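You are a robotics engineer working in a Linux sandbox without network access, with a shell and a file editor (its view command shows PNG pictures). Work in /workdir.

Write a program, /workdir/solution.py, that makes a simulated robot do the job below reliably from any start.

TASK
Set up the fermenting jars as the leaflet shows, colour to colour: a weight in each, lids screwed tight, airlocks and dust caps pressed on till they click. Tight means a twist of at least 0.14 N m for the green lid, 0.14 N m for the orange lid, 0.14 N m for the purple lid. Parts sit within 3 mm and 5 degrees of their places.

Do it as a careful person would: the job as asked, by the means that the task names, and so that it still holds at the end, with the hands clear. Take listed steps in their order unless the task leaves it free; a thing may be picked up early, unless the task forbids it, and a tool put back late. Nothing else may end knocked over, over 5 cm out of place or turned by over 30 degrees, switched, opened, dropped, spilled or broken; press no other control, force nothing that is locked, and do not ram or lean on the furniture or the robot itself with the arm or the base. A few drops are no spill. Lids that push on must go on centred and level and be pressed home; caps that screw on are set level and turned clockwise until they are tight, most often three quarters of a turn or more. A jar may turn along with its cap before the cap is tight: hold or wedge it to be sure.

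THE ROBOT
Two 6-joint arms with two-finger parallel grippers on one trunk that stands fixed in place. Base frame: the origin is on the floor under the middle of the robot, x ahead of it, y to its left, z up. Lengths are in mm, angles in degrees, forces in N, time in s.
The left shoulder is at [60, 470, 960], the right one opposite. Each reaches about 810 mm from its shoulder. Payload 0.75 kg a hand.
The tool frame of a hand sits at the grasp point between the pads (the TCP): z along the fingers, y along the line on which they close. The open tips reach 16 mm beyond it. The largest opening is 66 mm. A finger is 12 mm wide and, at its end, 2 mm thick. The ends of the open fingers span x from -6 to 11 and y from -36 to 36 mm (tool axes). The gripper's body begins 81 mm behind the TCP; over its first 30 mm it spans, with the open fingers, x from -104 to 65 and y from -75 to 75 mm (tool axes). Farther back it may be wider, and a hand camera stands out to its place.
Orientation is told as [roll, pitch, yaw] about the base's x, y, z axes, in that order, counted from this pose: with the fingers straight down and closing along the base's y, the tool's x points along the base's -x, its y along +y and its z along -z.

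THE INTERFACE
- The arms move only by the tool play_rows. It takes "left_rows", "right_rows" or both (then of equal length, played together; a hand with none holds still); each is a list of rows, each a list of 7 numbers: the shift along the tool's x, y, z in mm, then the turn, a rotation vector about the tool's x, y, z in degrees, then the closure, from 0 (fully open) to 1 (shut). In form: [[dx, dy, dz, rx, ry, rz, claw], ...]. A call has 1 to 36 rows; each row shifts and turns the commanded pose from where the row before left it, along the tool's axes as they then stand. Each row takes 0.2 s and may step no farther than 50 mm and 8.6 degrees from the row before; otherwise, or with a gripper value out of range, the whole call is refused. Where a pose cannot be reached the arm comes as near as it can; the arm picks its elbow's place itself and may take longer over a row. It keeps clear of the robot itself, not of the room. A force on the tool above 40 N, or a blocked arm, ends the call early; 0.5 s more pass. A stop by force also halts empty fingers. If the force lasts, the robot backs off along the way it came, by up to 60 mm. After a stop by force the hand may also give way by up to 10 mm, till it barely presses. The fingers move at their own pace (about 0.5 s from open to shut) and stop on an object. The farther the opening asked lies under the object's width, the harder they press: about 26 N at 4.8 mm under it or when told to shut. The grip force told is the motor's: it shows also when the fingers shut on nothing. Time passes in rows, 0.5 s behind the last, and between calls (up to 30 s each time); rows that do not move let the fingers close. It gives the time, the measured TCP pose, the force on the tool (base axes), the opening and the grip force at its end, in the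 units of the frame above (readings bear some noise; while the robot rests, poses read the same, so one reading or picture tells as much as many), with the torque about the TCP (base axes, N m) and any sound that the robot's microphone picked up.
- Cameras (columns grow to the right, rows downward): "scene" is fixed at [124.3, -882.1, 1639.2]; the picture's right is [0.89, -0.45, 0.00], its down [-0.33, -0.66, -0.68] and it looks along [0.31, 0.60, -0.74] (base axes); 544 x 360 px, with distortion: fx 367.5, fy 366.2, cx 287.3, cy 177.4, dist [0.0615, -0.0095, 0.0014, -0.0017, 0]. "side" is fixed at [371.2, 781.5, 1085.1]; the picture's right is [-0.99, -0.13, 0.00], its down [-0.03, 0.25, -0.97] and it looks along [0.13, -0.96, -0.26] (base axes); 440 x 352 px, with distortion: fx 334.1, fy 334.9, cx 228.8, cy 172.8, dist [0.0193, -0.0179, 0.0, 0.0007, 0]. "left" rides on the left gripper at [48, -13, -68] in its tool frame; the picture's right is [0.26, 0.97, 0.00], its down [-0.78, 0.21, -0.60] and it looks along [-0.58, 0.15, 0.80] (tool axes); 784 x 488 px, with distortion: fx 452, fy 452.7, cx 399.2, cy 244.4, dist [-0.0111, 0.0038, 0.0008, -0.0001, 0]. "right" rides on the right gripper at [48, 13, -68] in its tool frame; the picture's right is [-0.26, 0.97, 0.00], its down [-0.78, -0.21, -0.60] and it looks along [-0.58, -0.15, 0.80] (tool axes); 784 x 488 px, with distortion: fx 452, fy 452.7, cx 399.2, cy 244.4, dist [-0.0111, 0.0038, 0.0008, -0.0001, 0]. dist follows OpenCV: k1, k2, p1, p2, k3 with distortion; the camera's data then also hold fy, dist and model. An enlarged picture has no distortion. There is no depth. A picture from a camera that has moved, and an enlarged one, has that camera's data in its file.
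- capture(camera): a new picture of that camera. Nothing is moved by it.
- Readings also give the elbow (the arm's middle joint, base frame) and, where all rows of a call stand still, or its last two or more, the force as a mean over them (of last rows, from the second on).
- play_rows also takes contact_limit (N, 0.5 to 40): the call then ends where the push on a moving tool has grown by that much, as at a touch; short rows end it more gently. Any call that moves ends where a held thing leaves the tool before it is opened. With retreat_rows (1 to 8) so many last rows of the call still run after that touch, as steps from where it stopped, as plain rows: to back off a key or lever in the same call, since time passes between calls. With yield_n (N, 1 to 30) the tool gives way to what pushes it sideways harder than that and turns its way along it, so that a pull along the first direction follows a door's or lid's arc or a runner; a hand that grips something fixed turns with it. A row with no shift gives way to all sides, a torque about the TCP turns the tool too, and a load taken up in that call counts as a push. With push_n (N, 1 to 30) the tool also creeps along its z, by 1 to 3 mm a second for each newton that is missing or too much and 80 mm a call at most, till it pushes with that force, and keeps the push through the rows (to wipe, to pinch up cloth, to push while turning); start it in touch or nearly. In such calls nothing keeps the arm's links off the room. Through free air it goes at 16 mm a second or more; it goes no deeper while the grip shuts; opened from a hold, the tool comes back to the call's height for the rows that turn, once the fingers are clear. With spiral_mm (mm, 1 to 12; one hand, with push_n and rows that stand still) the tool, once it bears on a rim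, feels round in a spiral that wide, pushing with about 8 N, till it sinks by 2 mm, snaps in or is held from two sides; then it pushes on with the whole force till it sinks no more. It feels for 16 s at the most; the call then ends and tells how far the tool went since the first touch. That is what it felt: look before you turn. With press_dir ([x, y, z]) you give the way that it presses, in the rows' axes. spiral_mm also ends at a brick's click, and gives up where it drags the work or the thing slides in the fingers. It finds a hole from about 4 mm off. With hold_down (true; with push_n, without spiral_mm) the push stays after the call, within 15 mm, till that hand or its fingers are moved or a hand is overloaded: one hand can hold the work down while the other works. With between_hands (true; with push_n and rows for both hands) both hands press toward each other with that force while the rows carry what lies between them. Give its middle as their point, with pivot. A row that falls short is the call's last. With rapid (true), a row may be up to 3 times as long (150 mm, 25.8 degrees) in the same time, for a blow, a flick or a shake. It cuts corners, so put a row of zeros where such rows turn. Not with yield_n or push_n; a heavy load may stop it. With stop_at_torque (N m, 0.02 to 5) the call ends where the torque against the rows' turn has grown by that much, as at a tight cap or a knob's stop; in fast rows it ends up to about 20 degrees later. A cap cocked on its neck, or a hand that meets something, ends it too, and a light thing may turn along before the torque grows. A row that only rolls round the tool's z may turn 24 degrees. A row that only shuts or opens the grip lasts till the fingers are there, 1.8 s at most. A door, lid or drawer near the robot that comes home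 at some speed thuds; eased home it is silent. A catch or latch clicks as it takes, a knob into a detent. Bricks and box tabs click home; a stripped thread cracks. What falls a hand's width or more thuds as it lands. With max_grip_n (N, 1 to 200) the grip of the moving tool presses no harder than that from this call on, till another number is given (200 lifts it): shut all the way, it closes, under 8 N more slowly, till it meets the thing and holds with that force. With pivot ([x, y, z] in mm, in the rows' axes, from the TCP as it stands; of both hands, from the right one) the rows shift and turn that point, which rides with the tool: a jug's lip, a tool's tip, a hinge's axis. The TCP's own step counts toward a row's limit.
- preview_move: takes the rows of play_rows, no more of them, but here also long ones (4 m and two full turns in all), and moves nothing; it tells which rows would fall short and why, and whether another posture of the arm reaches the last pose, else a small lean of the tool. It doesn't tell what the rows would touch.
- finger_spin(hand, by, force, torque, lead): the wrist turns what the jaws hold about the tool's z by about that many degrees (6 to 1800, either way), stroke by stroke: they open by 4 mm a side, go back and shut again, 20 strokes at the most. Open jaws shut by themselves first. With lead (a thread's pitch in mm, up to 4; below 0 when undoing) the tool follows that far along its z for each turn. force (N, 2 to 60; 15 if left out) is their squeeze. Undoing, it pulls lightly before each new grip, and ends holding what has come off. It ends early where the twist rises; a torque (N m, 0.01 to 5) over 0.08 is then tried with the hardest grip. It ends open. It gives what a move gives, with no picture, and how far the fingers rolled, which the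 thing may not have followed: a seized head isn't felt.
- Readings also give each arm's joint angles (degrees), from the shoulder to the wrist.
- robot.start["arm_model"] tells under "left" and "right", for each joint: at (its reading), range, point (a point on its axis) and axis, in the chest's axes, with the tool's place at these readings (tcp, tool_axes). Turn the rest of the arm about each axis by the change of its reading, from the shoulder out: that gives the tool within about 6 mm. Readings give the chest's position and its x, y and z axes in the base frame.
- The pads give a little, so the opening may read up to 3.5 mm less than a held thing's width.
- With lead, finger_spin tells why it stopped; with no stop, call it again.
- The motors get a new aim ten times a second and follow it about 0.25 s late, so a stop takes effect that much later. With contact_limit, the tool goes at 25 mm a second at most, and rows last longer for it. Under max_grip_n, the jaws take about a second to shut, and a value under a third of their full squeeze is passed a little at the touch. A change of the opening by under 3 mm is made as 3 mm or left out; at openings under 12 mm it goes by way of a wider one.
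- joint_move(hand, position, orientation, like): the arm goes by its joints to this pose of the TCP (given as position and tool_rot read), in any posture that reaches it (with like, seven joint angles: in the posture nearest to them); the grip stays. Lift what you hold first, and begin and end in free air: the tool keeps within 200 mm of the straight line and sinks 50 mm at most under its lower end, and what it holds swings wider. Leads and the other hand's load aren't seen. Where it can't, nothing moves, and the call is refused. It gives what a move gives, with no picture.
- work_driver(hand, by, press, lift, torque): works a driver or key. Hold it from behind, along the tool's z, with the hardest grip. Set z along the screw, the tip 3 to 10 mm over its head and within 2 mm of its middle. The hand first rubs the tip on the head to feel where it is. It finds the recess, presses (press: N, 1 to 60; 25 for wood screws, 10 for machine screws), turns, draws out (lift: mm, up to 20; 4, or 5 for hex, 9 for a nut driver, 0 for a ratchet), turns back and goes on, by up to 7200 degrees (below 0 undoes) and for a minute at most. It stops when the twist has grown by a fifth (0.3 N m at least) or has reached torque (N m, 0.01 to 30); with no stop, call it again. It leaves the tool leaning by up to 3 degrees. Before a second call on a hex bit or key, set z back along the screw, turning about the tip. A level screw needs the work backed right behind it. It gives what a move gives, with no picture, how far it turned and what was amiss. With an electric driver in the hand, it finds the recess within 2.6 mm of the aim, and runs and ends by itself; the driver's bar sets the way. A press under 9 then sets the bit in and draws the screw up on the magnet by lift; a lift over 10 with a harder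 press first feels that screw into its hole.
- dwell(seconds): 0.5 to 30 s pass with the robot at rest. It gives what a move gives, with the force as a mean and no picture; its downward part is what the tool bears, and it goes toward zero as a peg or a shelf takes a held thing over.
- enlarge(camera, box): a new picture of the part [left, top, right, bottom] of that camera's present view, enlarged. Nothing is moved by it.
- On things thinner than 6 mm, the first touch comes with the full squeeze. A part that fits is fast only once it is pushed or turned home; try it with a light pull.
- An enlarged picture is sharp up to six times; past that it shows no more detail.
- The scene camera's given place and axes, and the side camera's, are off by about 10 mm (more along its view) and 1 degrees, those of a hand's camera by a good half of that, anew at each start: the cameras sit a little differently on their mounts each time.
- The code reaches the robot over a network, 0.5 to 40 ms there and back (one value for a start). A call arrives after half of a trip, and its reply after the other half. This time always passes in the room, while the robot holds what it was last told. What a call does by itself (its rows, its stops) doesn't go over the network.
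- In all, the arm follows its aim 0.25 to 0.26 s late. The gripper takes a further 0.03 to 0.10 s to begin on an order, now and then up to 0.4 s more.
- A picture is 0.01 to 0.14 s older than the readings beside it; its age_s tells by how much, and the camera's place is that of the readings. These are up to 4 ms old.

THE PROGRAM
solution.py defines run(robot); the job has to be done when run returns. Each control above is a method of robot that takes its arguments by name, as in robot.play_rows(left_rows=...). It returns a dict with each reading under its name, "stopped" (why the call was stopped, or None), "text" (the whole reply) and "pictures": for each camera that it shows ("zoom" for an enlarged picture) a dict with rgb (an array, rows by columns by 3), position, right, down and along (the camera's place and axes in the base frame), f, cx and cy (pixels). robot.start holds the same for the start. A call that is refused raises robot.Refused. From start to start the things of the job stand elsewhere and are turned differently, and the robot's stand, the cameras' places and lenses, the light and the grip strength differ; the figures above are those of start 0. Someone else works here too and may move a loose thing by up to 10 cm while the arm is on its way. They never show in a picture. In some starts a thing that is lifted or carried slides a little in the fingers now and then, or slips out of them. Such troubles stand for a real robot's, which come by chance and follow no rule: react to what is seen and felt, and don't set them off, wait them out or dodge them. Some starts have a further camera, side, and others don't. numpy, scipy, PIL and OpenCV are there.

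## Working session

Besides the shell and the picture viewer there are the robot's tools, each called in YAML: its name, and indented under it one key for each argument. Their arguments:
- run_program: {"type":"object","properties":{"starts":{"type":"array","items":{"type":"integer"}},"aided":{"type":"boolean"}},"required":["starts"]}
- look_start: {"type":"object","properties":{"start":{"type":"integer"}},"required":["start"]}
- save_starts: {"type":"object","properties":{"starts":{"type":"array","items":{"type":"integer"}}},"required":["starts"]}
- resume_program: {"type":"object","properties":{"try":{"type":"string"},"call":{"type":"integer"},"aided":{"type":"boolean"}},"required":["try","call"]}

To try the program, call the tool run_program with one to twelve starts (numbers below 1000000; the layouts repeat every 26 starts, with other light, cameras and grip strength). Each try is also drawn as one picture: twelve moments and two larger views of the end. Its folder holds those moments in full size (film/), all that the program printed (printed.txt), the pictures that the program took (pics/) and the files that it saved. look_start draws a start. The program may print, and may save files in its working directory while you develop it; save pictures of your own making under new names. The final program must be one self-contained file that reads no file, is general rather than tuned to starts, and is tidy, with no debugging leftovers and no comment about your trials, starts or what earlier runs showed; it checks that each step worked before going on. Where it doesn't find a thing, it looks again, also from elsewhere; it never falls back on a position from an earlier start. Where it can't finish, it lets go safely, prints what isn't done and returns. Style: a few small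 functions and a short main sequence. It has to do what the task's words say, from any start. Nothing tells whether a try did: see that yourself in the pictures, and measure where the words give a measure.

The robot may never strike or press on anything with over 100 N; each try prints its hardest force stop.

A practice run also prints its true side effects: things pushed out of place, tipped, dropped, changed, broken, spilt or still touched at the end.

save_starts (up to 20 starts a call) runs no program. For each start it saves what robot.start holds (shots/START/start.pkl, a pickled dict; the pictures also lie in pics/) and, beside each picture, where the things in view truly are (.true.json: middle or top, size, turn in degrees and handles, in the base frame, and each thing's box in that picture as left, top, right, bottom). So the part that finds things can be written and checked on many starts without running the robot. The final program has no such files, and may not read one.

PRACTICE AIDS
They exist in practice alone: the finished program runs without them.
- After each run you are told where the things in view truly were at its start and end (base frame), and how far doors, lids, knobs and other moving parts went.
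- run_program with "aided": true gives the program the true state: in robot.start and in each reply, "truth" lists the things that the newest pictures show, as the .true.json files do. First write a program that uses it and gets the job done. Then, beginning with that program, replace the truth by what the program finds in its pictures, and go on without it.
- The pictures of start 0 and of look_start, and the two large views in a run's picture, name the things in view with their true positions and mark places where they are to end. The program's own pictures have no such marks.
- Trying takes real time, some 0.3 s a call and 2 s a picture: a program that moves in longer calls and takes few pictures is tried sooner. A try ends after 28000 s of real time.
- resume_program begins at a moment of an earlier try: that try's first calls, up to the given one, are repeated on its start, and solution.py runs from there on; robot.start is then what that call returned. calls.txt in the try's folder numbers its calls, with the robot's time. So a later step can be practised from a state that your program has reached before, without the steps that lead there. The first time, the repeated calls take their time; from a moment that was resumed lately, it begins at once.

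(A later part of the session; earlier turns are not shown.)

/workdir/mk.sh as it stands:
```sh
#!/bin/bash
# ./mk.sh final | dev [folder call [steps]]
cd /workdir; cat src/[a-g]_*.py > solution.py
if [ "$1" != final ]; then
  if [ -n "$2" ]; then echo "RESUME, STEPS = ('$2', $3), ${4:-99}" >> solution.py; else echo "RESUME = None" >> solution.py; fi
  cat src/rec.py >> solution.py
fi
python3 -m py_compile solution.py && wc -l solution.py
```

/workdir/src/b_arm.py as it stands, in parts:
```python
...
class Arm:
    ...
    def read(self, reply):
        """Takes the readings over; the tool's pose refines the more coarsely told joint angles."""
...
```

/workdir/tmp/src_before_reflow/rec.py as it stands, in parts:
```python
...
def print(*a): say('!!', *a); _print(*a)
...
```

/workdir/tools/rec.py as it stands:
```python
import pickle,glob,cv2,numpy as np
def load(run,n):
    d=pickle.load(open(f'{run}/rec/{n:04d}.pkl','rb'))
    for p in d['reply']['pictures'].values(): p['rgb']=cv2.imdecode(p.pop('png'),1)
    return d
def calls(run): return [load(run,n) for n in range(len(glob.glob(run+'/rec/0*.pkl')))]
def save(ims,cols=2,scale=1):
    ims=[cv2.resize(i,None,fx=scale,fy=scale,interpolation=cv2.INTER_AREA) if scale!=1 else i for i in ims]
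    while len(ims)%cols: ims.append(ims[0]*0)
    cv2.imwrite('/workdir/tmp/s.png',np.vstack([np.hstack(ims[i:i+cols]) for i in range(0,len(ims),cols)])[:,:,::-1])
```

```bash
cd /workdir; ./mk.sh dev
```

```text
1752 solution.py
```

run_program:
  starts: [172,173,174,175,176,177,178,179,180,181,182,183]

```text
start 172: the program ran to its end; ended at 1323 s after 730 calls; force stops 0; side effects: none; picture: runs/032_start172/film.png
truly, at the start (base frame, mm): jar holder middle [626.0, -140.0, 755.0], turned -69.0 degrees; cabbage jar middle [568.0, 194.0, 795.0], turned -93.0 degrees; pickle weight middle [439.0, -69.0, 753.0], turned -78.0 degrees; carrot jar middle [656.0, 133.0, 795.0], turned -98.0 degrees; pickle weight middle [444.0, -156.0, 753.0], turned -117.0 degrees; beetroot jar middle [560.0, 98.0, 795.0], turned -99.0 degrees; pickle weight middle [482.0, -247.0, 753.0], turned -95.0 degrees; green lid middle [387.0, -379.0, 754.0], turned -105.0 degrees; green airlock middle [698.0, -456.0, 782.0], turned -84.0 degrees; green dust cap middle [472.0, 196.0, 749.0], turned -121.0 degrees; orange lid middle [582.0, -414.0, 754.0], turned -91.0 degrees; orange airlock middle [704.0, -521.0, 782.0], turned -84.0 degrees; orange dust cap middle [456.0, 29.0, 749.0], turned -118.0 degrees; purple lid middle [356.0, -288.0, 754.0], turned -94.0 degrees; purple airlock middle [692.0, -392.0, 782.0], turned -84.0 degrees; purple dust cap middle [340.0, 38.0, 749.0], turned -67.0 degrees
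truly, at the end (base frame, mm): jar holder middle [626.0, -142.0, 755.0], turned -69.0 degrees; cabbage jar middle [591.0, -52.0, 801.0], turned -135.0 degrees; pickle weight middle [624.0, -145.0, 841.0], turned 179.0 degrees; carrot jar middle [626.0, -143.0, 801.0], turned -88.0 degrees; pickle weight middle [659.0, -231.0, 841.0], turned 94.0 degrees; beetroot jar middle [659.0, -231.0, 801.0], turned -180.0 degrees; pickle weight middle [590.0, -52.0, 841.0], turned -70.0 degrees; green lid middle [591.0, -52.0, 857.0], turned 105.0 degrees; green airlock middle [591.0, -52.0, 893.0], turned -16.0 degrees; green dust cap middle [591.0, -52.0, 925.0], turned -121.0 degrees; orange lid middle [626.0, -143.0, 857.0], turned 118.0 degrees; orange airlock middle [626.0, -143.0, 893.0], turned -2.0 degrees; orange dust cap middle [626.0, -143.0, 925.0], turned -41.0 degrees; purple lid middle [659.0, -231.0, 857.0], turned 65.0 degrees; purple airlock middle [659.0, -231.0, 893.0], turned -27.0 degrees; purple dust cap middle [659.0, -231.0, 925.0], turned -5.0 degrees

start 173: the program ran to its end; ended at 1337 s after 727 calls; force stops 0; side effects: none; picture: runs/032_start173/film.png
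truly, at the start (base frame, mm): jar holder middle [633.0, -148.0, 755.0], turned -88.0 degrees; cabbage jar middle [543.0, 181.0, 795.0], turned -64.0 degrees; pickle weight middle [474.0, -53.0, 753.0], turned -90.0 degrees; carrot jar middle [663.0, 190.0, 795.0], turned -58.0 degrees; pickle weight middle [540.0, -235.0, 753.0], turned -102.0 degrees; beetroot jar middle [612.0, 63.0, 795.0], turned -89.0 degrees; pickle weight middle [443.0, -187.0, 753.0], turned -91.0 degrees; green lid middle [360.0, -398.0, 754.0], turned -112.0 degrees; green airlock middle [763.0, -424.0, 782.0], turned -109.0 degrees; green dust cap middle [349.0, 98.0, 749.0], turned -103.0 degrees; orange lid middle [585.0, -378.0, 754.0], turned -83.0 degrees; orange airlock middle [742.0, -486.0, 782.0], turned -109.0 degrees; orange dust cap middle [483.0, 49.0, 749.0], turned -90.0 degrees; purple lid middle [442.0, -294.0, 754.0], turned -68.0 degrees; purple airlock middle [784.0, -362.0, 782.0], turned -109.0 degrees; purple dust cap middle [416.0, 85.0, 749.0], turned -111.0 degrees
truly, at the end (base frame, mm): jar holder middle [633.0, -143.0, 755.0], turned -89.0 degrees; cabbage jar middle [630.0, -47.0, 801.0], turned -105.0 degrees; pickle weight middle [631.0, -143.0, 841.0], turned -117.0 degrees; carrot jar middle [632.0, -142.0, 801.0], turned -66.0 degrees; pickle weight middle [630.0, -45.0, 841.0], turned -77.0 degrees; beetroot jar middle [634.0, -238.0, 801.0], turned -147.0 degrees; pickle weight middle [633.0, -239.0, 841.0], turned -175.0 degrees; green lid middle [630.0, -47.0, 857.0], turned 112.0 degrees; green airlock middle [630.0, -47.0, 893.0], turned -53.0 degrees; green dust cap middle [630.0, -47.0, 925.0], turned -74.0 degrees; orange lid middle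 [632.0, -142.0, 857.0], turned 126.0 degrees; orange airlock middle [632.0, -142.0, 893.0], turned -56.0 degrees; orange dust cap middle [632.0, -142.0, 925.0], turned -64.0 degrees; purple lid middle [634.0, -238.0, 857.0], turned 132.0 degrees; purple airlock middle [634.0, -238.0, 893.0], turned -48.0 degrees; purple dust cap middle [634.0, -238.0, 925.0], turned -104.0 degrees
bring_holder: the right arm was stopped: stopped in row 10 (right hand): the held thing left the tool; the commanded pose is now the measured one

start 174: the program ran to its end; ended at 1273 s after 707 calls; force stops 0; side effects: none; picture: runs/032_start174/film.png
truly, at the start (base frame, mm): jar holder middle [622.0, -60.0, 755.0], turned -110.0 degrees; cabbage jar middle [555.0, 329.0, 795.0], turned -74.0 degrees; pickle weight middle [465.0, 37.0, 753.0], turned -67.0 degrees; carrot jar middle [687.0, 194.0, 795.0], turned -91.0 degrees; pickle weight middle [446.0, -56.0, 753.0], turned -109.0 degrees; beetroot jar middle [533.0, 172.0, 795.0], turned -84.0 degrees; pickle weight middle [419.0, -138.0, 753.0], turned -84.0 degrees; green lid middle [547.0, -361.0, 754.0], turned -110.0 degrees; green airlock middle [700.0, -353.0, 782.0], turned -102.0 degrees; green dust cap middle [348.0, 194.0, 749.0], turned -86.0 degrees; orange lid middle [589.0, -270.0, 754.0], turned -90.0 degrees; orange airlock middle [686.0, -417.0, 782.0], turned -102.0 degrees; orange dust cap middle [461.0, 124.0, 749.0], turned -89.0 degrees; purple lid middle [369.0, -214.0, 754.0], turned -100.0 degrees; purple airlock middle [714.0, -289.0, 782.0], turned -102.0 degrees; purple dust cap middle [459.0, 265.0, 749.0], turned -100.0 degrees
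truly, at the end (base frame, mm): jar holder middle [622.0, -59.0, 755.0], turned -109.0 degrees; cabbage jar middle [652.0, 31.0, 801.0], turned 154.0 degrees; pickle weight middle [591.0, -148.0, 841.0], turned 176.0 degrees; carrot jar middle [621.0, -59.0, 801.0], turned -166.0 degrees; pickle weight middle [652.0, 31.0, 841.0], turned 98.0 degrees; beetroot jar middle [590.0, -149.0, 801.0], turned -116.0 degrees; pickle weight middle [621.0, -58.0, 841.0], turned 128.0 degrees; green lid middle [652.0, 31.0, 857.0], turned 63.0 degrees; green airlock middle [652.0, 31.0, 893.0], turned -66.0 degrees; green dust cap middle [652.0, 31.0, 925.0], turned -76.0 degrees; orange lid middle [621.0, -59.0, 857.0], turned 75.0 degrees; orange airlock middle [621.0, -59.0, 893.0], turned -76.0 degrees; orange dust cap middle [621.0, -59.0, 925.0], turned -127.0 degrees; purple lid middle [590.0, -149.0, 857.0], turned 56.0 degrees; purple airlock middle [590.0, -149.0, 893.0], turned -91.0 degrees; purple dust cap middle [590.0, -149.0, 925.0], turned -167.0 degrees

start 175: the program ran to its end; ended at 1335 s after 713 calls; force stops 0; side effects: none; picture: runs/032_start175/film.png
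truly, at the start (base frame, mm): jar holder middle [575.0, -134.0, 755.0], turned -94.0 degrees; cabbage jar middle [550.0, 223.0, 795.0], turned -72.0 degrees; pickle weight middle [406.0, -132.0, 753.0], turned -106.0 degrees; carrot jar middle [678.0, 162.0, 795.0], turned -57.0 degrees; pickle weight middle [472.0, -157.0, 753.0], turned -78.0 degrees; beetroot jar middle [543.0, 115.0, 795.0], turned -104.0 degrees; pickle weight middle [477.0, -256.0, 753.0], turned -83.0 degrees; green lid middle [400.0, -443.0, 754.0], turned -52.0 degrees; green airlock middle [769.0, -374.0, 782.0], turned -121.0 degrees; green dust cap middle [464.0, 237.0, 749.0], turned -99.0 degrees; orange lid middle [644.0, -383.0, 754.0], turned -68.0 degrees; orange airlock middle [736.0, -430.0, 782.0], turned -121.0 degrees; orange dust cap middle [452.0, -25.0, 749.0], turned -118.0 degrees; purple lid middle [471.0, -344.0, 754.0], turned -72.0 degrees; purple airlock middle [802.0, -318.0, 782.0], turned -121.0 degrees; purple dust cap middle [453.0, 119.0, 749.0], turned -99.0 degrees
truly, at the end (base frame, mm): jar holder middle [576.0, -129.0, 755.0], turned -95.0 degrees; cabbage jar middle [583.0, -33.0, 801.0], turned -140.0 degrees; pickle weight middle [575.0, -129.0, 841.0], turned 82.0 degrees; carrot jar middle [575.0, -130.0, 801.0], turned 108.0 degrees; pickle weight middle [566.0, -225.0, 841.0], turned -137.0 degrees; beetroot jar middle [567.0, -225.0, 801.0], turned 162.0 degrees; pickle weight middle [583.0, -33.0, 841.0], turned -95.0 degrees; green lid middle [583.0, -33.0, 857.0], turned 125.0 degrees; green airlock middle [583.0, -33.0, 893.0], turned -65.0 degrees; green dust cap middle [583.0, -33.0, 925.0], turned -137.0 degrees; orange lid middle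 [575.0, -130.0, 857.0], turned -24.0 degrees; orange airlock middle [575.0, -130.0, 893.0], turned -67.0 degrees; orange dust cap middle [575.0, -130.0, 925.0], turned -71.0 degrees; purple lid middle [567.0, -225.0, 857.0], turned 89.0 degrees; purple airlock middle [567.0, -225.0, 893.0], turned -104.0 degrees; purple dust cap middle [567.0, -225.0, 925.0], turned -97.0 degrees

start 176: the program ran to its end; ended at 1260 s after 678 calls; force stops 0; side effects: none; picture: runs/032_start176/film.png
truly, at the start (base frame, mm): jar holder middle [583.0, -46.0, 755.0], turned -101.0 degrees; cabbage jar middle [539.0, 293.0, 795.0], turned -84.0 degrees; pickle weight middle [422.0, 47.0, 753.0], turned -103.0 degrees; carrot jar middle [683.0, 217.0, 795.0], turned -82.0 degrees; pickle weight middle [443.0, -70.0, 753.0], turned -92.0 degrees; beetroot jar middle [557.0, 200.0, 795.0], turned -103.0 degrees; pickle weight middle [466.0, -175.0, 753.0], turned -106.0 degrees; green lid middle [575.0, -385.0, 754.0], turned -77.0 degrees; green airlock middle [743.0, -333.0, 782.0], turned -61.0 degrees; green dust cap middle [394.0, 285.0, 749.0], turned -111.0 degrees; orange lid middle [568.0, -256.0, 754.0], turned -86.0 degrees; orange airlock middle [774.0, -390.0, 782.0], turned -61.0 degrees; orange dust cap middle [416.0, 118.0, 749.0], turned -79.0 degrees; purple lid middle [380.0, -194.0, 754.0], turned -79.0 degrees; purple airlock middle [711.0, -276.0, 782.0], turned -61.0 degrees; purple dust cap middle [481.0, 162.0, 749.0], turned -87.0 degrees
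truly, at the end (base frame, mm): jar holder middle [584.0, -39.0, 755.0], turned -101.0 degrees; cabbage jar middle [601.0, 54.0, 801.0], turned 167.0 degrees; pickle weight middle [565.0, -132.0, 841.0], turned -136.0 degrees; carrot jar middle [583.0, -38.0, 801.0], turned -144.0 degrees; pickle weight middle [582.0, -38.0, 841.0], turned 153.0 degrees; beetroot jar middle [565.0, -132.0, 801.0], turned 163.0 degrees; pickle weight middle [600.0, 54.0, 841.0], turned 153.0 degrees; green lid middle [601.0, 54.0, 857.0], turned 134.0 degrees; green airlock middle [601.0, 54.0, 893.0], turned -34.0 degrees; green dust cap middle [601.0, 54.0, 925.0], turned -97.0 degrees; orange lid middle [583.0, -38.0, 857.0], turned 101.0 degrees; orange airlock middle [583.0, -38.0, 893.0], turned -45.0 degrees; orange dust cap middle [583.0, -38.0, 925.0], turned -95.0 degrees; purple lid middle [565.0, -132.0, 857.0], turned 87.0 degrees; purple airlock middle [565.0, -132.0, 893.0], turned -42.0 degrees; purple dust cap middle [565.0, -132.0, 925.0], turned -86.0 degrees

start 177: the program ran to its end; ended at 1226 s after 661 calls; force stops 0; side effects: none; picture: runs/032_start177/film.png
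truly, at the start (base frame, mm): jar holder middle [600.0, -125.0, 755.0], turned -99.0 degrees; cabbage jar middle [565.0, 181.0, 795.0], turned -67.0 degrees; pickle weight middle [468.0, -42.0, 753.0], turned -75.0 degrees; carrot jar middle [677.0, 172.0, 795.0], turned -82.0 degrees; pickle weight middle [460.0, -117.0, 753.0], turned -71.0 degrees; beetroot jar middle [602.0, 77.0, 795.0], turned -88.0 degrees; pickle weight middle [462.0, -229.0, 753.0], turned -83.0 degrees; green lid middle [573.0, -513.0, 754.0], turned -72.0 degrees; green airlock middle [741.0, -347.0, 782.0], turned -88.0 degrees; green dust cap middle [463.0, 243.0, 749.0], turned -99.0 degrees; orange lid middle [575.0, -385.0, 754.0], turned -75.0 degrees; orange airlock middle [743.0, -412.0, 782.0], turned -88.0 degrees; orange dust cap middle [380.0, -57.0, 749.0], turned -65.0 degrees; purple lid middle [413.0, -364.0, 754.0], turned -56.0 degrees; purple airlock middle [739.0, -282.0, 782.0], turned -88.0 degrees; purple dust cap middle [383.0, 60.0, 749.0], turned -63.0 degrees
truly, at the end (base frame, mm): jar holder middle [602.0, -118.0, 755.0], turned -99.0 degrees; cabbage jar middle [617.0, -24.0, 801.0], turned -117.0 degrees; pickle weight middle [585.0, -211.0, 841.0], turned -115.0 degrees; carrot jar middle [601.0, -118.0, 801.0], turned -118.0 degrees; pickle weight middle [600.0, -118.0, 841.0], turned 158.0 degrees; beetroot jar middle [586.0, -212.0, 801.0], turned -173.0 degrees; pickle weight middle [616.0, -23.0, 841.0], turned -60.0 degrees; green lid middle [617.0, -24.0, 857.0], turned 134.0 degrees; green airlock middle [617.0, -24.0, 893.0], turned -27.0 degrees; green dust cap middle [617.0, -24.0, 925.0], turned -154.0 degrees; orange lid middle [601.0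, -118.0, 857.0], turned 132.0 degrees; orange airlock middle [601.0, -118.0, 893.0], turned -51.0 degrees; orange dust cap middle [601.0, -118.0, 925.0], turned -27.0 degrees; purple lid middle [586.0, -212.0, 857.0], turned 134.0 degrees; purple airlock middle [586.0, -212.0, 893.0], turned -93.0 degrees; purple dust cap middle [586.0, -212.0, 925.0], turned -50.0 degrees

start 178: the program ran to its end; ended at 1324 s after 726 calls; force stops 0; side effects: none; picture: runs/032_start178/film.png
truly, at the start (base frame, mm): jar holder middle [632.0, -162.0, 755.0], turned -105.0 degrees; cabbage jar middle [537.0, 162.0, 795.0], turned -93.0 degrees; pickle weight middle [448.0, -67.0, 753.0], turned -60.0 degrees; carrot jar middle [658.0, 145.0, 795.0], turned -106.0 degrees; pickle weight middle [479.0, -138.0, 753.0], turned -105.0 degrees; beetroot jar middle [555.0, 62.0, 795.0], turned -86.0 degrees; pickle weight middle [460.0, -276.0, 753.0], turned -90.0 degrees; green lid middle [458.0, -498.0, 754.0], turned -90.0 degrees; green airlock middle [781.0, -433.0, 782.0], turned -93.0 degrees; green dust cap middle [519.0, 246.0, 749.0], turned -65.0 degrees; orange lid middle [571.0, -376.0, 754.0], turned -85.0 degrees; orange airlock middle [777.0, -498.0, 782.0], turned -93.0 degrees; orange dust cap middle [357.0, -23.0, 749.0], turned -97.0 degrees; purple lid middle [470.0, -367.0, 754.0], turned -54.0 degrees; purple airlock middle [785.0, -369.0, 782.0], turned -93.0 degrees; purple dust cap middle [417.0, 98.0, 749.0], turned -111.0 degrees
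truly, at the end (base frame, mm): jar holder middle [634.0, -146.0, 755.0], turned -105.0 degrees; cabbage jar middle [658.0, -53.0, 801.0], turned -144.0 degrees; pickle weight middle [608.0, -238.0, 841.0], turned 115.0 degrees; carrot jar middle [633.0, -147.0, 801.0], turned -140.0 degrees; pickle weight middle [632.0, -146.0, 841.0], turned -133.0 degrees; beetroot jar middle [609.0, -238.0, 801.0], turned 126.0 degrees; pickle weight middle [657.0, -53.0, 841.0], turned -86.0 degrees; green lid middle [658.0, -53.0, 857.0], turned 109.0 degrees; green airlock middle [658.0, -53.0, 893.0], turned -63.0 degrees; green dust cap middle [658.0, -53.0, 925.0], turned -110.0 degrees; orange lid middle [633.0, -147.0, 857.0], turned 95.0 degrees; orange airlock middle [633.0, -147.0, 893.0], turned -74.0 degrees; orange dust cap middle [633.0, -147.0, 925.0], turned -14.0 degrees; purple lid middle [609.0, -238.0, 857.0], turned 72.0 degrees; purple airlock middle [609.0, -238.0, 893.0], turned -96.0 degrees; purple dust cap middle [609.0, -238.0, 925.0], turned -105.0 degrees

start 179: the program ran to its end; ended at 1242 s after 675 calls; force stops 0; side effects: none; picture: runs/032_start179/film.png
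truly, at the start (base frame, mm): jar holder middle [626.0, -128.0, 755.0], turned -86.0 degrees; cabbage jar middle [547.0, 213.0, 795.0], turned -65.0 degrees; pickle weight middle [400.0, -123.0, 753.0], turned -84.0 degrees; carrot jar middle [664.0, 106.0, 795.0], turned -83.0 degrees; pickle weight middle [477.0, -73.0, 753.0], turned -93.0 degrees; beetroot jar middle [574.0, 83.0, 795.0], turned -112.0 degrees; pickle weight middle [479.0, -266.0, 753.0], turned -110.0 degrees; green lid middle [362.0, -361.0, 754.0], turned -89.0 degrees; green airlock middle [742.0, -427.0, 782.0], turned -53.0 degrees; green dust cap middle [371.0, 132.0, 749.0], turned -91.0 degrees; orange lid middle [604.0, -379.0, 754.0], turned -97.0 degrees; orange airlock middle [781.0, -479.0, 782.0], turned -53.0 degrees; orange dust cap middle [473.0, 53.0, 749.0], turned -96.0 degrees; purple lid middle [366.0, -270.0, 754.0], turned -72.0 degrees; purple airlock middle [703.0, -376.0, 782.0], turned -53.0 degrees; purple dust cap middle [467.0, 113.0, 749.0], turned -97.0 degrees
truly, at the end (base frame, mm): jar holder middle [662.0, -76.0, 755.0], turned -88.0 degrees; cabbage jar middle [657.0, 20.0, 801.0], turned -100.0 degrees; pickle weight middle [663.0, -173.0, 841.0], turned 154.0 degrees; carrot jar middle [661.0, -76.0, 801.0], turned -139.0 degrees; pickle weight middle [660.0, -76.0, 841.0], turned -111.0 degrees; beetroot jar middle [664.0, -172.0, 801.0], turned -151.0 degrees; pickle weight middle [656.0, 19.0, 841.0], turned -84.0 degrees; green lid middle [657.0, 20.0, 857.0], turned 69.0 degrees; green airlock middle [657.0, 20.0, 893.0], turned -45.0 degrees; green dust cap middle [657.0, 20.0, 925.0], turned -77.0 degrees; orange lid middle [661.0, -76.0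, 857.0], turned 85.0 degrees; orange airlock middle [661.0, -76.0, 893.0], turned -18.0 degrees; orange dust cap middle [661.0, -76.0, 925.0], turned -61.0 degrees; purple lid middle [664.0, -172.0, 857.0], turned 77.0 degrees; purple airlock middle [664.0, -172.0, 893.0], turned -18.0 degrees; purple dust cap middle [664.0, -172.0, 925.0], turned -82.0 degrees

start 180: the program ran to its end; ended at 1225 s after 668 calls; force stops 0; side effects: none; picture: runs/032_start180/film.png
truly, at the start (base frame, mm): jar holder middle [561.0, -150.0, 755.0], turned -88.0 degrees; cabbage jar middle [585.0, 229.0, 795.0], turned -117.0 degrees; pickle weight middle [441.0, -80.0, 753.0], turned -91.0 degrees; carrot jar middle [690.0, 146.0, 795.0], turned -83.0 degrees; pickle weight middle [433.0, -155.0, 753.0], turned -74.0 degrees; beetroot jar middle [600.0, 105.0, 795.0], turned -64.0 degrees; pickle weight middle [465.0, -283.0, 753.0], turned -89.0 degrees; green lid middle [447.0, -487.0, 754.0], turned -91.0 degrees; green airlock middle [703.0, -324.0, 782.0], turned -62.0 degrees; green dust cap middle [379.0, 122.0, 749.0], turned -79.0 degrees; orange lid middle [568.0, -408.0, 754.0], turned -67.0 degrees; orange airlock middle [735.0, -381.0, 782.0], turned -62.0 degrees; orange dust cap middle [455.0, 38.0, 749.0], turned -95.0 degrees; purple lid middle [469.0, -402.0, 754.0], turned -89.0 degrees; purple airlock middle [672.0, -266.0, 782.0], turned -62.0 degrees; purple dust cap middle [341.0, -1.0, 749.0], turned -68.0 degrees
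truly, at the end (base frame, mm): jar holder middle [560.0, -151.0, 755.0], turned -88.0 degrees; cabbage jar middle [555.0, -56.0, 801.0], turned -161.0 degrees; pickle weight middle [559.0, -151.0, 841.0], turned 163.0 degrees; carrot jar middle [559.0, -152.0, 801.0], turned -179.0 degrees; pickle weight middle [562.0, -247.0, 841.0], turned 165.0 degrees; beetroot jar middle [562.0, -247.0, 801.0], turned -117.0 degrees; pickle weight middle [555.0, -56.0, 841.0], turned -68.0 degrees; green lid middle [555.0, -56.0, 857.0], turned 86.0 degrees; green airlock middle [555.0, -56.0, 893.0], turned -24.0 degrees; green dust cap middle [555.0, -56.0, 925.0], turned -55.0 degrees; orange lid middle [559.0, -152.0, 857.0], turned 149.0 degrees; orange airlock middle [559.0, -152.0, 893.0], turned -15.0 degrees; orange dust cap middle [559.0, -152.0, 925.0], turned -67.0 degrees; purple lid middle [562.0, -247.0, 857.0], turned 122.0 degrees; purple airlock middle [562.0, -247.0, 893.0], turned -33.0 degrees; purple dust cap middle [562.0, -247.0, 925.0], turned -20.0 degrees

start 181: the program ran to its end; ended at 1448 s after 788 calls; force stops 0; side effects: none; picture: runs/032_start181/film.png
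truly, at the start (base frame, mm): jar holder middle [599.0, -166.0, 755.0], turned -102.0 degrees; cabbage jar middle [548.0, 212.0, 795.0], turned -94.0 degrees; pickle weight middle [443.0, -62.0, 753.0], turned -89.0 degrees; carrot jar middle [662.0, 133.0, 795.0], turned -92.0 degrees; pickle weight middle [440.0, -154.0, 753.0], turned -105.0 degrees; beetroot jar middle [560.0, 83.0, 795.0], turned -70.0 degrees; pickle weight middle [431.0, -241.0, 753.0], turned -78.0 degrees; green lid middle [420.0, -472.0, 754.0], turned -118.0 degrees; green airlock middle [758.0, -455.0, 782.0], turned -90.0 degrees; green dust cap middle [394.0, 98.0, 749.0], turned -108.0 degrees; orange lid middle [629.0, -405.0, 754.0], turned -109.0 degrees; orange airlock middle [758.0, -520.0, 782.0], turned -90.0 degrees; orange dust cap middle [449.0, 18.0, 749.0], turned -65.0 degrees; purple lid middle [443.0, -381.0, 754.0], turned -85.0 degrees; purple airlock middle [759.0, -390.0, 782.0], turned -90.0 degrees; purple dust cap middle [460.0, 95.0, 749.0], turned -86.0 degrees
truly, at the end (base frame, mm): jar holder middle [600.0, -157.0, 755.0], turned -103.0 degrees; cabbage jar middle [620.0, -64.0, 801.0], turned 87.0 degrees; pickle weight middle [600.0, -157.0, 841.0], turned 150.0 degrees; carrot jar middle [600.0, -158.0, 801.0], turned 161.0 degrees; pickle weight middle [578.0, -251.0, 841.0], turned 79.0 degrees; beetroot jar middle [579.0, -251.0, 801.0], turned -177.0 degrees; pickle weight middle [622.0, -64.0, 841.0], turned 176.0 degrees; green lid middle [620.0, -64.0, 857.0], turned -28.0 degrees; green airlock middle [620.0, -64.0, 893.0], turned -57.0 degrees; green dust cap middle [620.0, -64.0, 925.0], turned -88.0 degrees; orange lid middle [600.0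, -158.0, 857.0], turned 97.0 degrees; orange airlock middle [600.0, -158.0, 893.0], turned -57.0 degrees; orange dust cap middle [600.0, -158.0, 925.0], turned -10.0 degrees; purple lid middle [579.0, -251.0, 857.0], turned 51.0 degrees; purple airlock middle [579.0, -251.0, 893.0], turned -100.0 degrees; purple dust cap middle [579.0, -251.0, 925.0], turned -71.0 degrees
fit_one: the green jar has slipped in the fingers

start 182: the program ran to its end; ended at 1383 s after 768 calls; force stops 0; side effects: none; picture: runs/032_start182/film.png
truly, at the start (base frame, mm): jar holder middle [630.0, -124.0, 755.0], turned -107.0 degrees; cabbage jar middle [565.0, 229.0, 795.0], turned -80.0 degrees; pickle weight middle [418.0, -69.0, 753.0], turned -51.0 degrees; carrot jar middle [675.0, 144.0, 795.0], turned -87.0 degrees; pickle weight middle [467.0, -158.0, 753.0], turned -87.0 degrees; beetroot jar middle [534.0, 90.0, 795.0], turned -90.0 degrees; pickle weight middle [465.0, -228.0, 753.0], turned -92.0 degrees; green lid middle [449.0, -486.0, 754.0], turned -115.0 degrees; green airlock middle [759.0, -417.0, 782.0], turned -68.0 degrees; green dust cap middle [398.0, 204.0, 749.0], turned -70.0 degrees; orange lid middle [609.0, -334.0, 754.0], turned -91.0 degrees; orange airlock middle [783.0, -477.0, 782.0], turned -68.0 degrees; orange dust cap middle [369.0, 23.0, 749.0], turned -109.0 degrees; purple lid middle [388.0, -296.0, 754.0], turned -103.0 degrees; purple airlock middle [735.0, -356.0, 782.0], turned -68.0 degrees; purple dust cap middle [400.0, 89.0, 749.0], turned -69.0 degrees
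truly, at the end (base frame, mm): jar holder middle [615.0, -41.0, 755.0], turned -108.0 degrees; cabbage jar middle [643.0, 49.0, 801.0], turned -135.0 degrees; pickle weight middle [585.0, -132.0, 841.0], turned 178.0 degrees; carrot jar middle [614.0, -40.0, 801.0], turned 165.0 degrees; pickle weight middle [614.0, -40.0, 841.0], turned -118.0 degrees; beetroot jar middle [584.0, -132.0, 801.0], turned -124.0 degrees; pickle weight middle [643.0, 49.0, 841.0], turned -90.0 degrees; green lid middle [643.0, 49.0, 857.0], turned 104.0 degrees; green airlock middle [643.0, 49.0, 893.0], turned -73.0 degrees; green dust cap middle [643.0, 49.0, 925.0], turned -75.0 degrees; orange lid middle [614.0, -40.0, 857.0], turned 102.0 degrees; orange airlock middle [614.0, -40.0, 893.0], turned -53.0 degrees; orange dust cap middle [614.0, -40.0, 925.0], turned -51.0 degrees; purple lid middle [584.0, -132.0, 857.0], turned 67.0 degrees; purple airlock middle [584.0, -132.0, 893.0], turned -50.0 degrees; purple dust cap middle [584.0, -132.0, 925.0], turned -113.0 degrees
bring_holder: the fingers don't hold the holder as they should

start 183: the program ran to its end; ended at 1378 s after 777 calls; force stops 0; side effects: none; picture: runs/032_start183/film.png
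truly, at the start (base frame, mm): jar holder middle [600.0, -42.0, 755.0], turned -104.0 degrees; cabbage jar middle [565.0, 274.0, 795.0], turned -106.0 degrees; pickle weight middle [441.0, 40.0, 753.0], turned -57.0 degrees; carrot jar middle [689.0, 214.0, 795.0], turned -75.0 degrees; pickle weight middle [440.0, -68.0, 753.0], turned -90.0 degrees; beetroot jar middle [540.0, 164.0, 795.0], turned -84.0 degrees; pickle weight middle [428.0, -139.0, 753.0], turned -97.0 degrees; green lid middle [461.0, -374.0, 754.0], turned -113.0 degrees; green airlock middle [691.0, -379.0, 782.0], turned -125.0 degrees; green dust cap middle [354.0, 280.0, 749.0], turned -67.0 degrees; orange lid middle [549.0, -294.0, 754.0], turned -93.0 degrees; orange airlock middle [654.0, -432.0, 782.0], turned -125.0 degrees; orange dust cap middle [434.0, 145.0, 749.0], turned -118.0 degrees; purple lid middle [414.0, -260.0, 754.0], turned -121.0 degrees; purple airlock middle [729.0, -326.0, 782.0], turned -125.0 degrees; purple dust cap middle [346.0, 130.0, 749.0], turned -96.0 degrees
truly, at the end (base frame, mm): jar holder middle [598.0, -39.0, 755.0], turned -104.0 degrees; cabbage jar middle [620.0, 53.0, 801.0], turned -174.0 degrees; pickle weight middle [573.0, -131.0, 841.0], turned -173.0 degrees; carrot jar middle [597.0, -39.0, 801.0], turned -168.0 degrees; pickle weight middle [619.0, 53.0, 841.0], turned 156.0 degrees; beetroot jar middle [574.0, -131.0, 801.0], turned 107.0 degrees; pickle weight middle [596.0, -41.0, 841.0], turned 129.0 degrees; green lid middle [620.0, 53.0, 857.0], turned 120.0 degrees; green airlock middle [620.0, 53.0, 893.0], turned -117.0 degrees; green dust cap middle [620.0, 53.0, 925.0], turned -52.0 degrees; orange lid middle [597.0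, -39.0, 857.0], turned 92.0 degrees; orange airlock middle [597.0, -39.0, 893.0], turned -90.0 degrees; orange dust cap middle [597.0, -39.0, 925.0], turned -161.0 degrees; purple lid middle [574.0, -131.0, 857.0], turned -14.0 degrees; purple airlock middle [574.0, -131.0, 893.0], turned -108.0 degrees; purple dust cap middle [574.0, -131.0, 925.0], turned -84.0 degrees
```

```bash
cd /workdir
for s in 179 182 173; do echo "--- $s"; grep -E 'SEE holder|FIND holder|^!!|== (bring|slide)' runs/032_start$s/log.txt | cut -c1-130 | head -16; done
python3 - <<'EOF'
import re,glob,numpy as np
for run in sorted(glob.glob('/workdir/runs/032_*')):
    out=[]
    for b in re.split(r'\n== ',open(run+'/log.txt').read()):
        if not b.startswith('fit_one weight'): continue
        m=re.findall(r'SEE (\w+) jar q(\S+) at\[([^]]*)\].*\n.*SEE weight for the \1 jar q\S+ at\[([^]]*)\]',b)
        d=[(np.array(x[3].split(),float)-np.array(x[2].split(),float))[:2] for x in m]
        out.append(f"{m[-1][0][0]} n{len(d)} {d[-1].round(1)}")
    print(run[-3:],out)
EOF
```

```text
--- 179
 FIND holder in 16: [ 627.4 -134.3  739.9]
== bring_holder  call 52 t79 real325
 #88 SEE holder q0.14 at[ 627.3 -135.   739.9] d[0. 0. 0.]  NOT SEEN
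 FIND holder in 1: no
 #91 SEE holder q0.05 at[ 627.3 -135.   739.9] d[0. 0. 0.]  NOT SEEN
 FIND holder in 1: [ 666.3 -101.8  739.9]
 #94 SEE holder q1.00 at[ 665.7 -102.3  740.1] d[-0.6 -0.5  0.2]  
 #109 SEE holder q0.95 at[368.6 -78.2 740.4] d[0.2 0.2 0.4]  
 #114 SEE holder q0.98 at[367.8 -79.4 740.2] d[-0.9 -1.3 -0.2]  
 #139 SEE holder q0.94 at[367.5 -76.5 740.3] d[-0.2  3.   0.1]  
 #162 SEE holder q1.00 at[367.5 -77.1 741. ] d[-0.  -0.6  0.7]  
 #501 SEE holder q1.00 at[368.1 -75.  740.9] d[ 0.6  2.1 -0.1]  
== slide_back  call 591 t1093 real1713
 #594 SEE holder q1.00 at[368.  -75.7 741.2] d[-0.1 -0.7  0.3]  
 #606 SEE holder q1.00 at[ 368.  -103.1  741. ] d[ 0.   3.9 -0.2]  
 #627 SEE holder q1.00 at[ 467.1 -100.8  740.3] d[-0.1  1.  -0.7]  
--- 182
 FIND holder in 16: [ 631.1 -125.1  739.7]
== bring_holder  call 52 t79 real292
 #119 SEE holder q1.00 at[ 631.6 -123.6  739.3] d[-0.6  1.  -0.3]  
!! bring_holder: the fingers don't hold the holder as they should
 #162 SEE holder q0.02 at[ 631.6 -123.6  739.3] d[0. 0. 0.]  NOT SEEN
 FIND holder in 1: [619.1 -40.3 739.8]
 #165 SEE holder q1.00 at[619.3 -39.7 739.5] d[ 0.2  0.6 -0.3]  
 #181 SEE holder q1.00 at[369.8 -79.7 740.2] d[ 1.2 -0.2  0.2]  
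 #186 SEE holder q0.98 at[370.6 -81.6 740.3] d[ 0.9 -1.9  0.1]  
 #211 SEE holder q1.00 at[369.1 -79.4 740.1] d[-1.5  2.2 -0.2]  
 #233 SEE holder q1.00 at[369.5 -79.3 740. ] d[ 0.4  0.  -0.1]  
 #625 SEE holder q1.00 at[369.8 -78.8 740.2] d[0.3 0.5 0.2]  
== slide_back  call 693 t1252 real1875
 #696 SEE holder q1.00 at[369.8 -79.  740.3] d[-0.1 -0.1  0.1]  
 #714 SEE holder q1.00 at[371.2   2.3 740.1] d[ 0.   0.1 -0.2]  
 #730 SEE holder q1.00 at[453.7  -2.3 740. ] d[-0.2  1.2 -0.2]  
--- 173
 FIND holder in 16: [ 631.2 -145.1  739.9]
== bring_holder  call 52 t82 real299
 #126 SEE holder q1.00 at[ 630.8 -146.   739.7] d[-0.   0.2 -0.2]  
!! bring_holder: the right arm was stopped: stopped in row 10 (right hand): the held thing left the tool; the commanded pose is no
 #137 SEE holder q1.00 at[ 619.6 -146.7  739.9] d[-13.4  -2.1  -0.1]  
 #168 SEE holder q1.00 at[ 619.6 -146.7  739.9] d[-0.   0.1 -0. ]  
 #184 SEE holder q0.95 at[368.6 -78.3 740.3] d[ 0.1 -0.2  0.3]  
 #189 SEE holder q0.95 at[369.1 -78.3 739.5] d[ 0.5 -0.  -0.8]  
 #210 SEE holder q1.00 at[368.5 -76.6 739.1] d[-0.6  1.7 -0.5]  
 #231 SEE holder q1.00 at[367.  -77.8 739.6] d[-1.5 -1.2  0.5]  
== slide_back  call 652 t1201 real1813
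 #655 SEE holder q1.00 at[367.8 -75.8 739.5] d[ 0.8  2.  -0.1]  
 #671 SEE holder q1.00 at[ 368.1 -146.9  739.5] d[1.  2.2 0. ]  
 #691 SEE holder q1.00 at[ 458.3 -145.1  740.2] d[2.6 1.7 0.8]  
 #708 SEE holder q1.00 at[ 542.9 -144.7  740. ] d[-1.6 -0.7 -0.2]  
 #725 SEE holder q1.00 at[ 630.7 -141.   739.7] d[-0.   1.7 -0.2]  
172 ['g n1 [-0.9 -0.1]', 'o n6 [-0.9 -1.7]', 'p n3 [-0.1  0.1]']
173 ['g n1 [-0.8 -0.6]', 'o n2 [-0.4 -1. ]', 'p n1 [-0.8 -0.4]']
174 ['g n2 [0.1 0. ]', 'o n3 [0.1 0.7]', 'p n3 [0.8 0.3]']
175 ['g n2 [-0.1 -0.4]', 'o n1 [ 0. -1.]', 'p n3 [-0.1 -0.7]']
176 ['g n4 [-0.8 -0.2]', 'o n2 [-0.5  0.1]', 'p n1 [0.3 0.1]']
177 ['g n1 [-0.2  0.2]', 'o n3 [-0.5  0.4]', 'p n2 [-0.8  0.5]']
178 ['g n3 [-0.6  0. ]', 'o n6 [-0.2  1. ]', 'p n1 [ 0.  -0.6]']
179 ['g n1 [-0.4 -0.8]', 'o n1 [-0.1 -0.4]', 'p n2 [-0.3  0.1]']
180 ['g n3 [ 0.3 -0.5]', 'o n1 [0.7 0.3]', 'p n1 [0.2 0.2]']
181 ['g n3 [0.3 0.8]', 'o n3 [-0.1  0.8]', 'p n1 [-0.4 -0.7]']
182 ['g n5 [ 0.5 -0.7]', 'o n2 [0.  0.2]', 'p n4 [1. 0.]']
183 ['g n6 [-0.2 -0.8]', 'o n6 [ 0.4 -2.7]', 'p n1 [-0.2 -0.5]']
```

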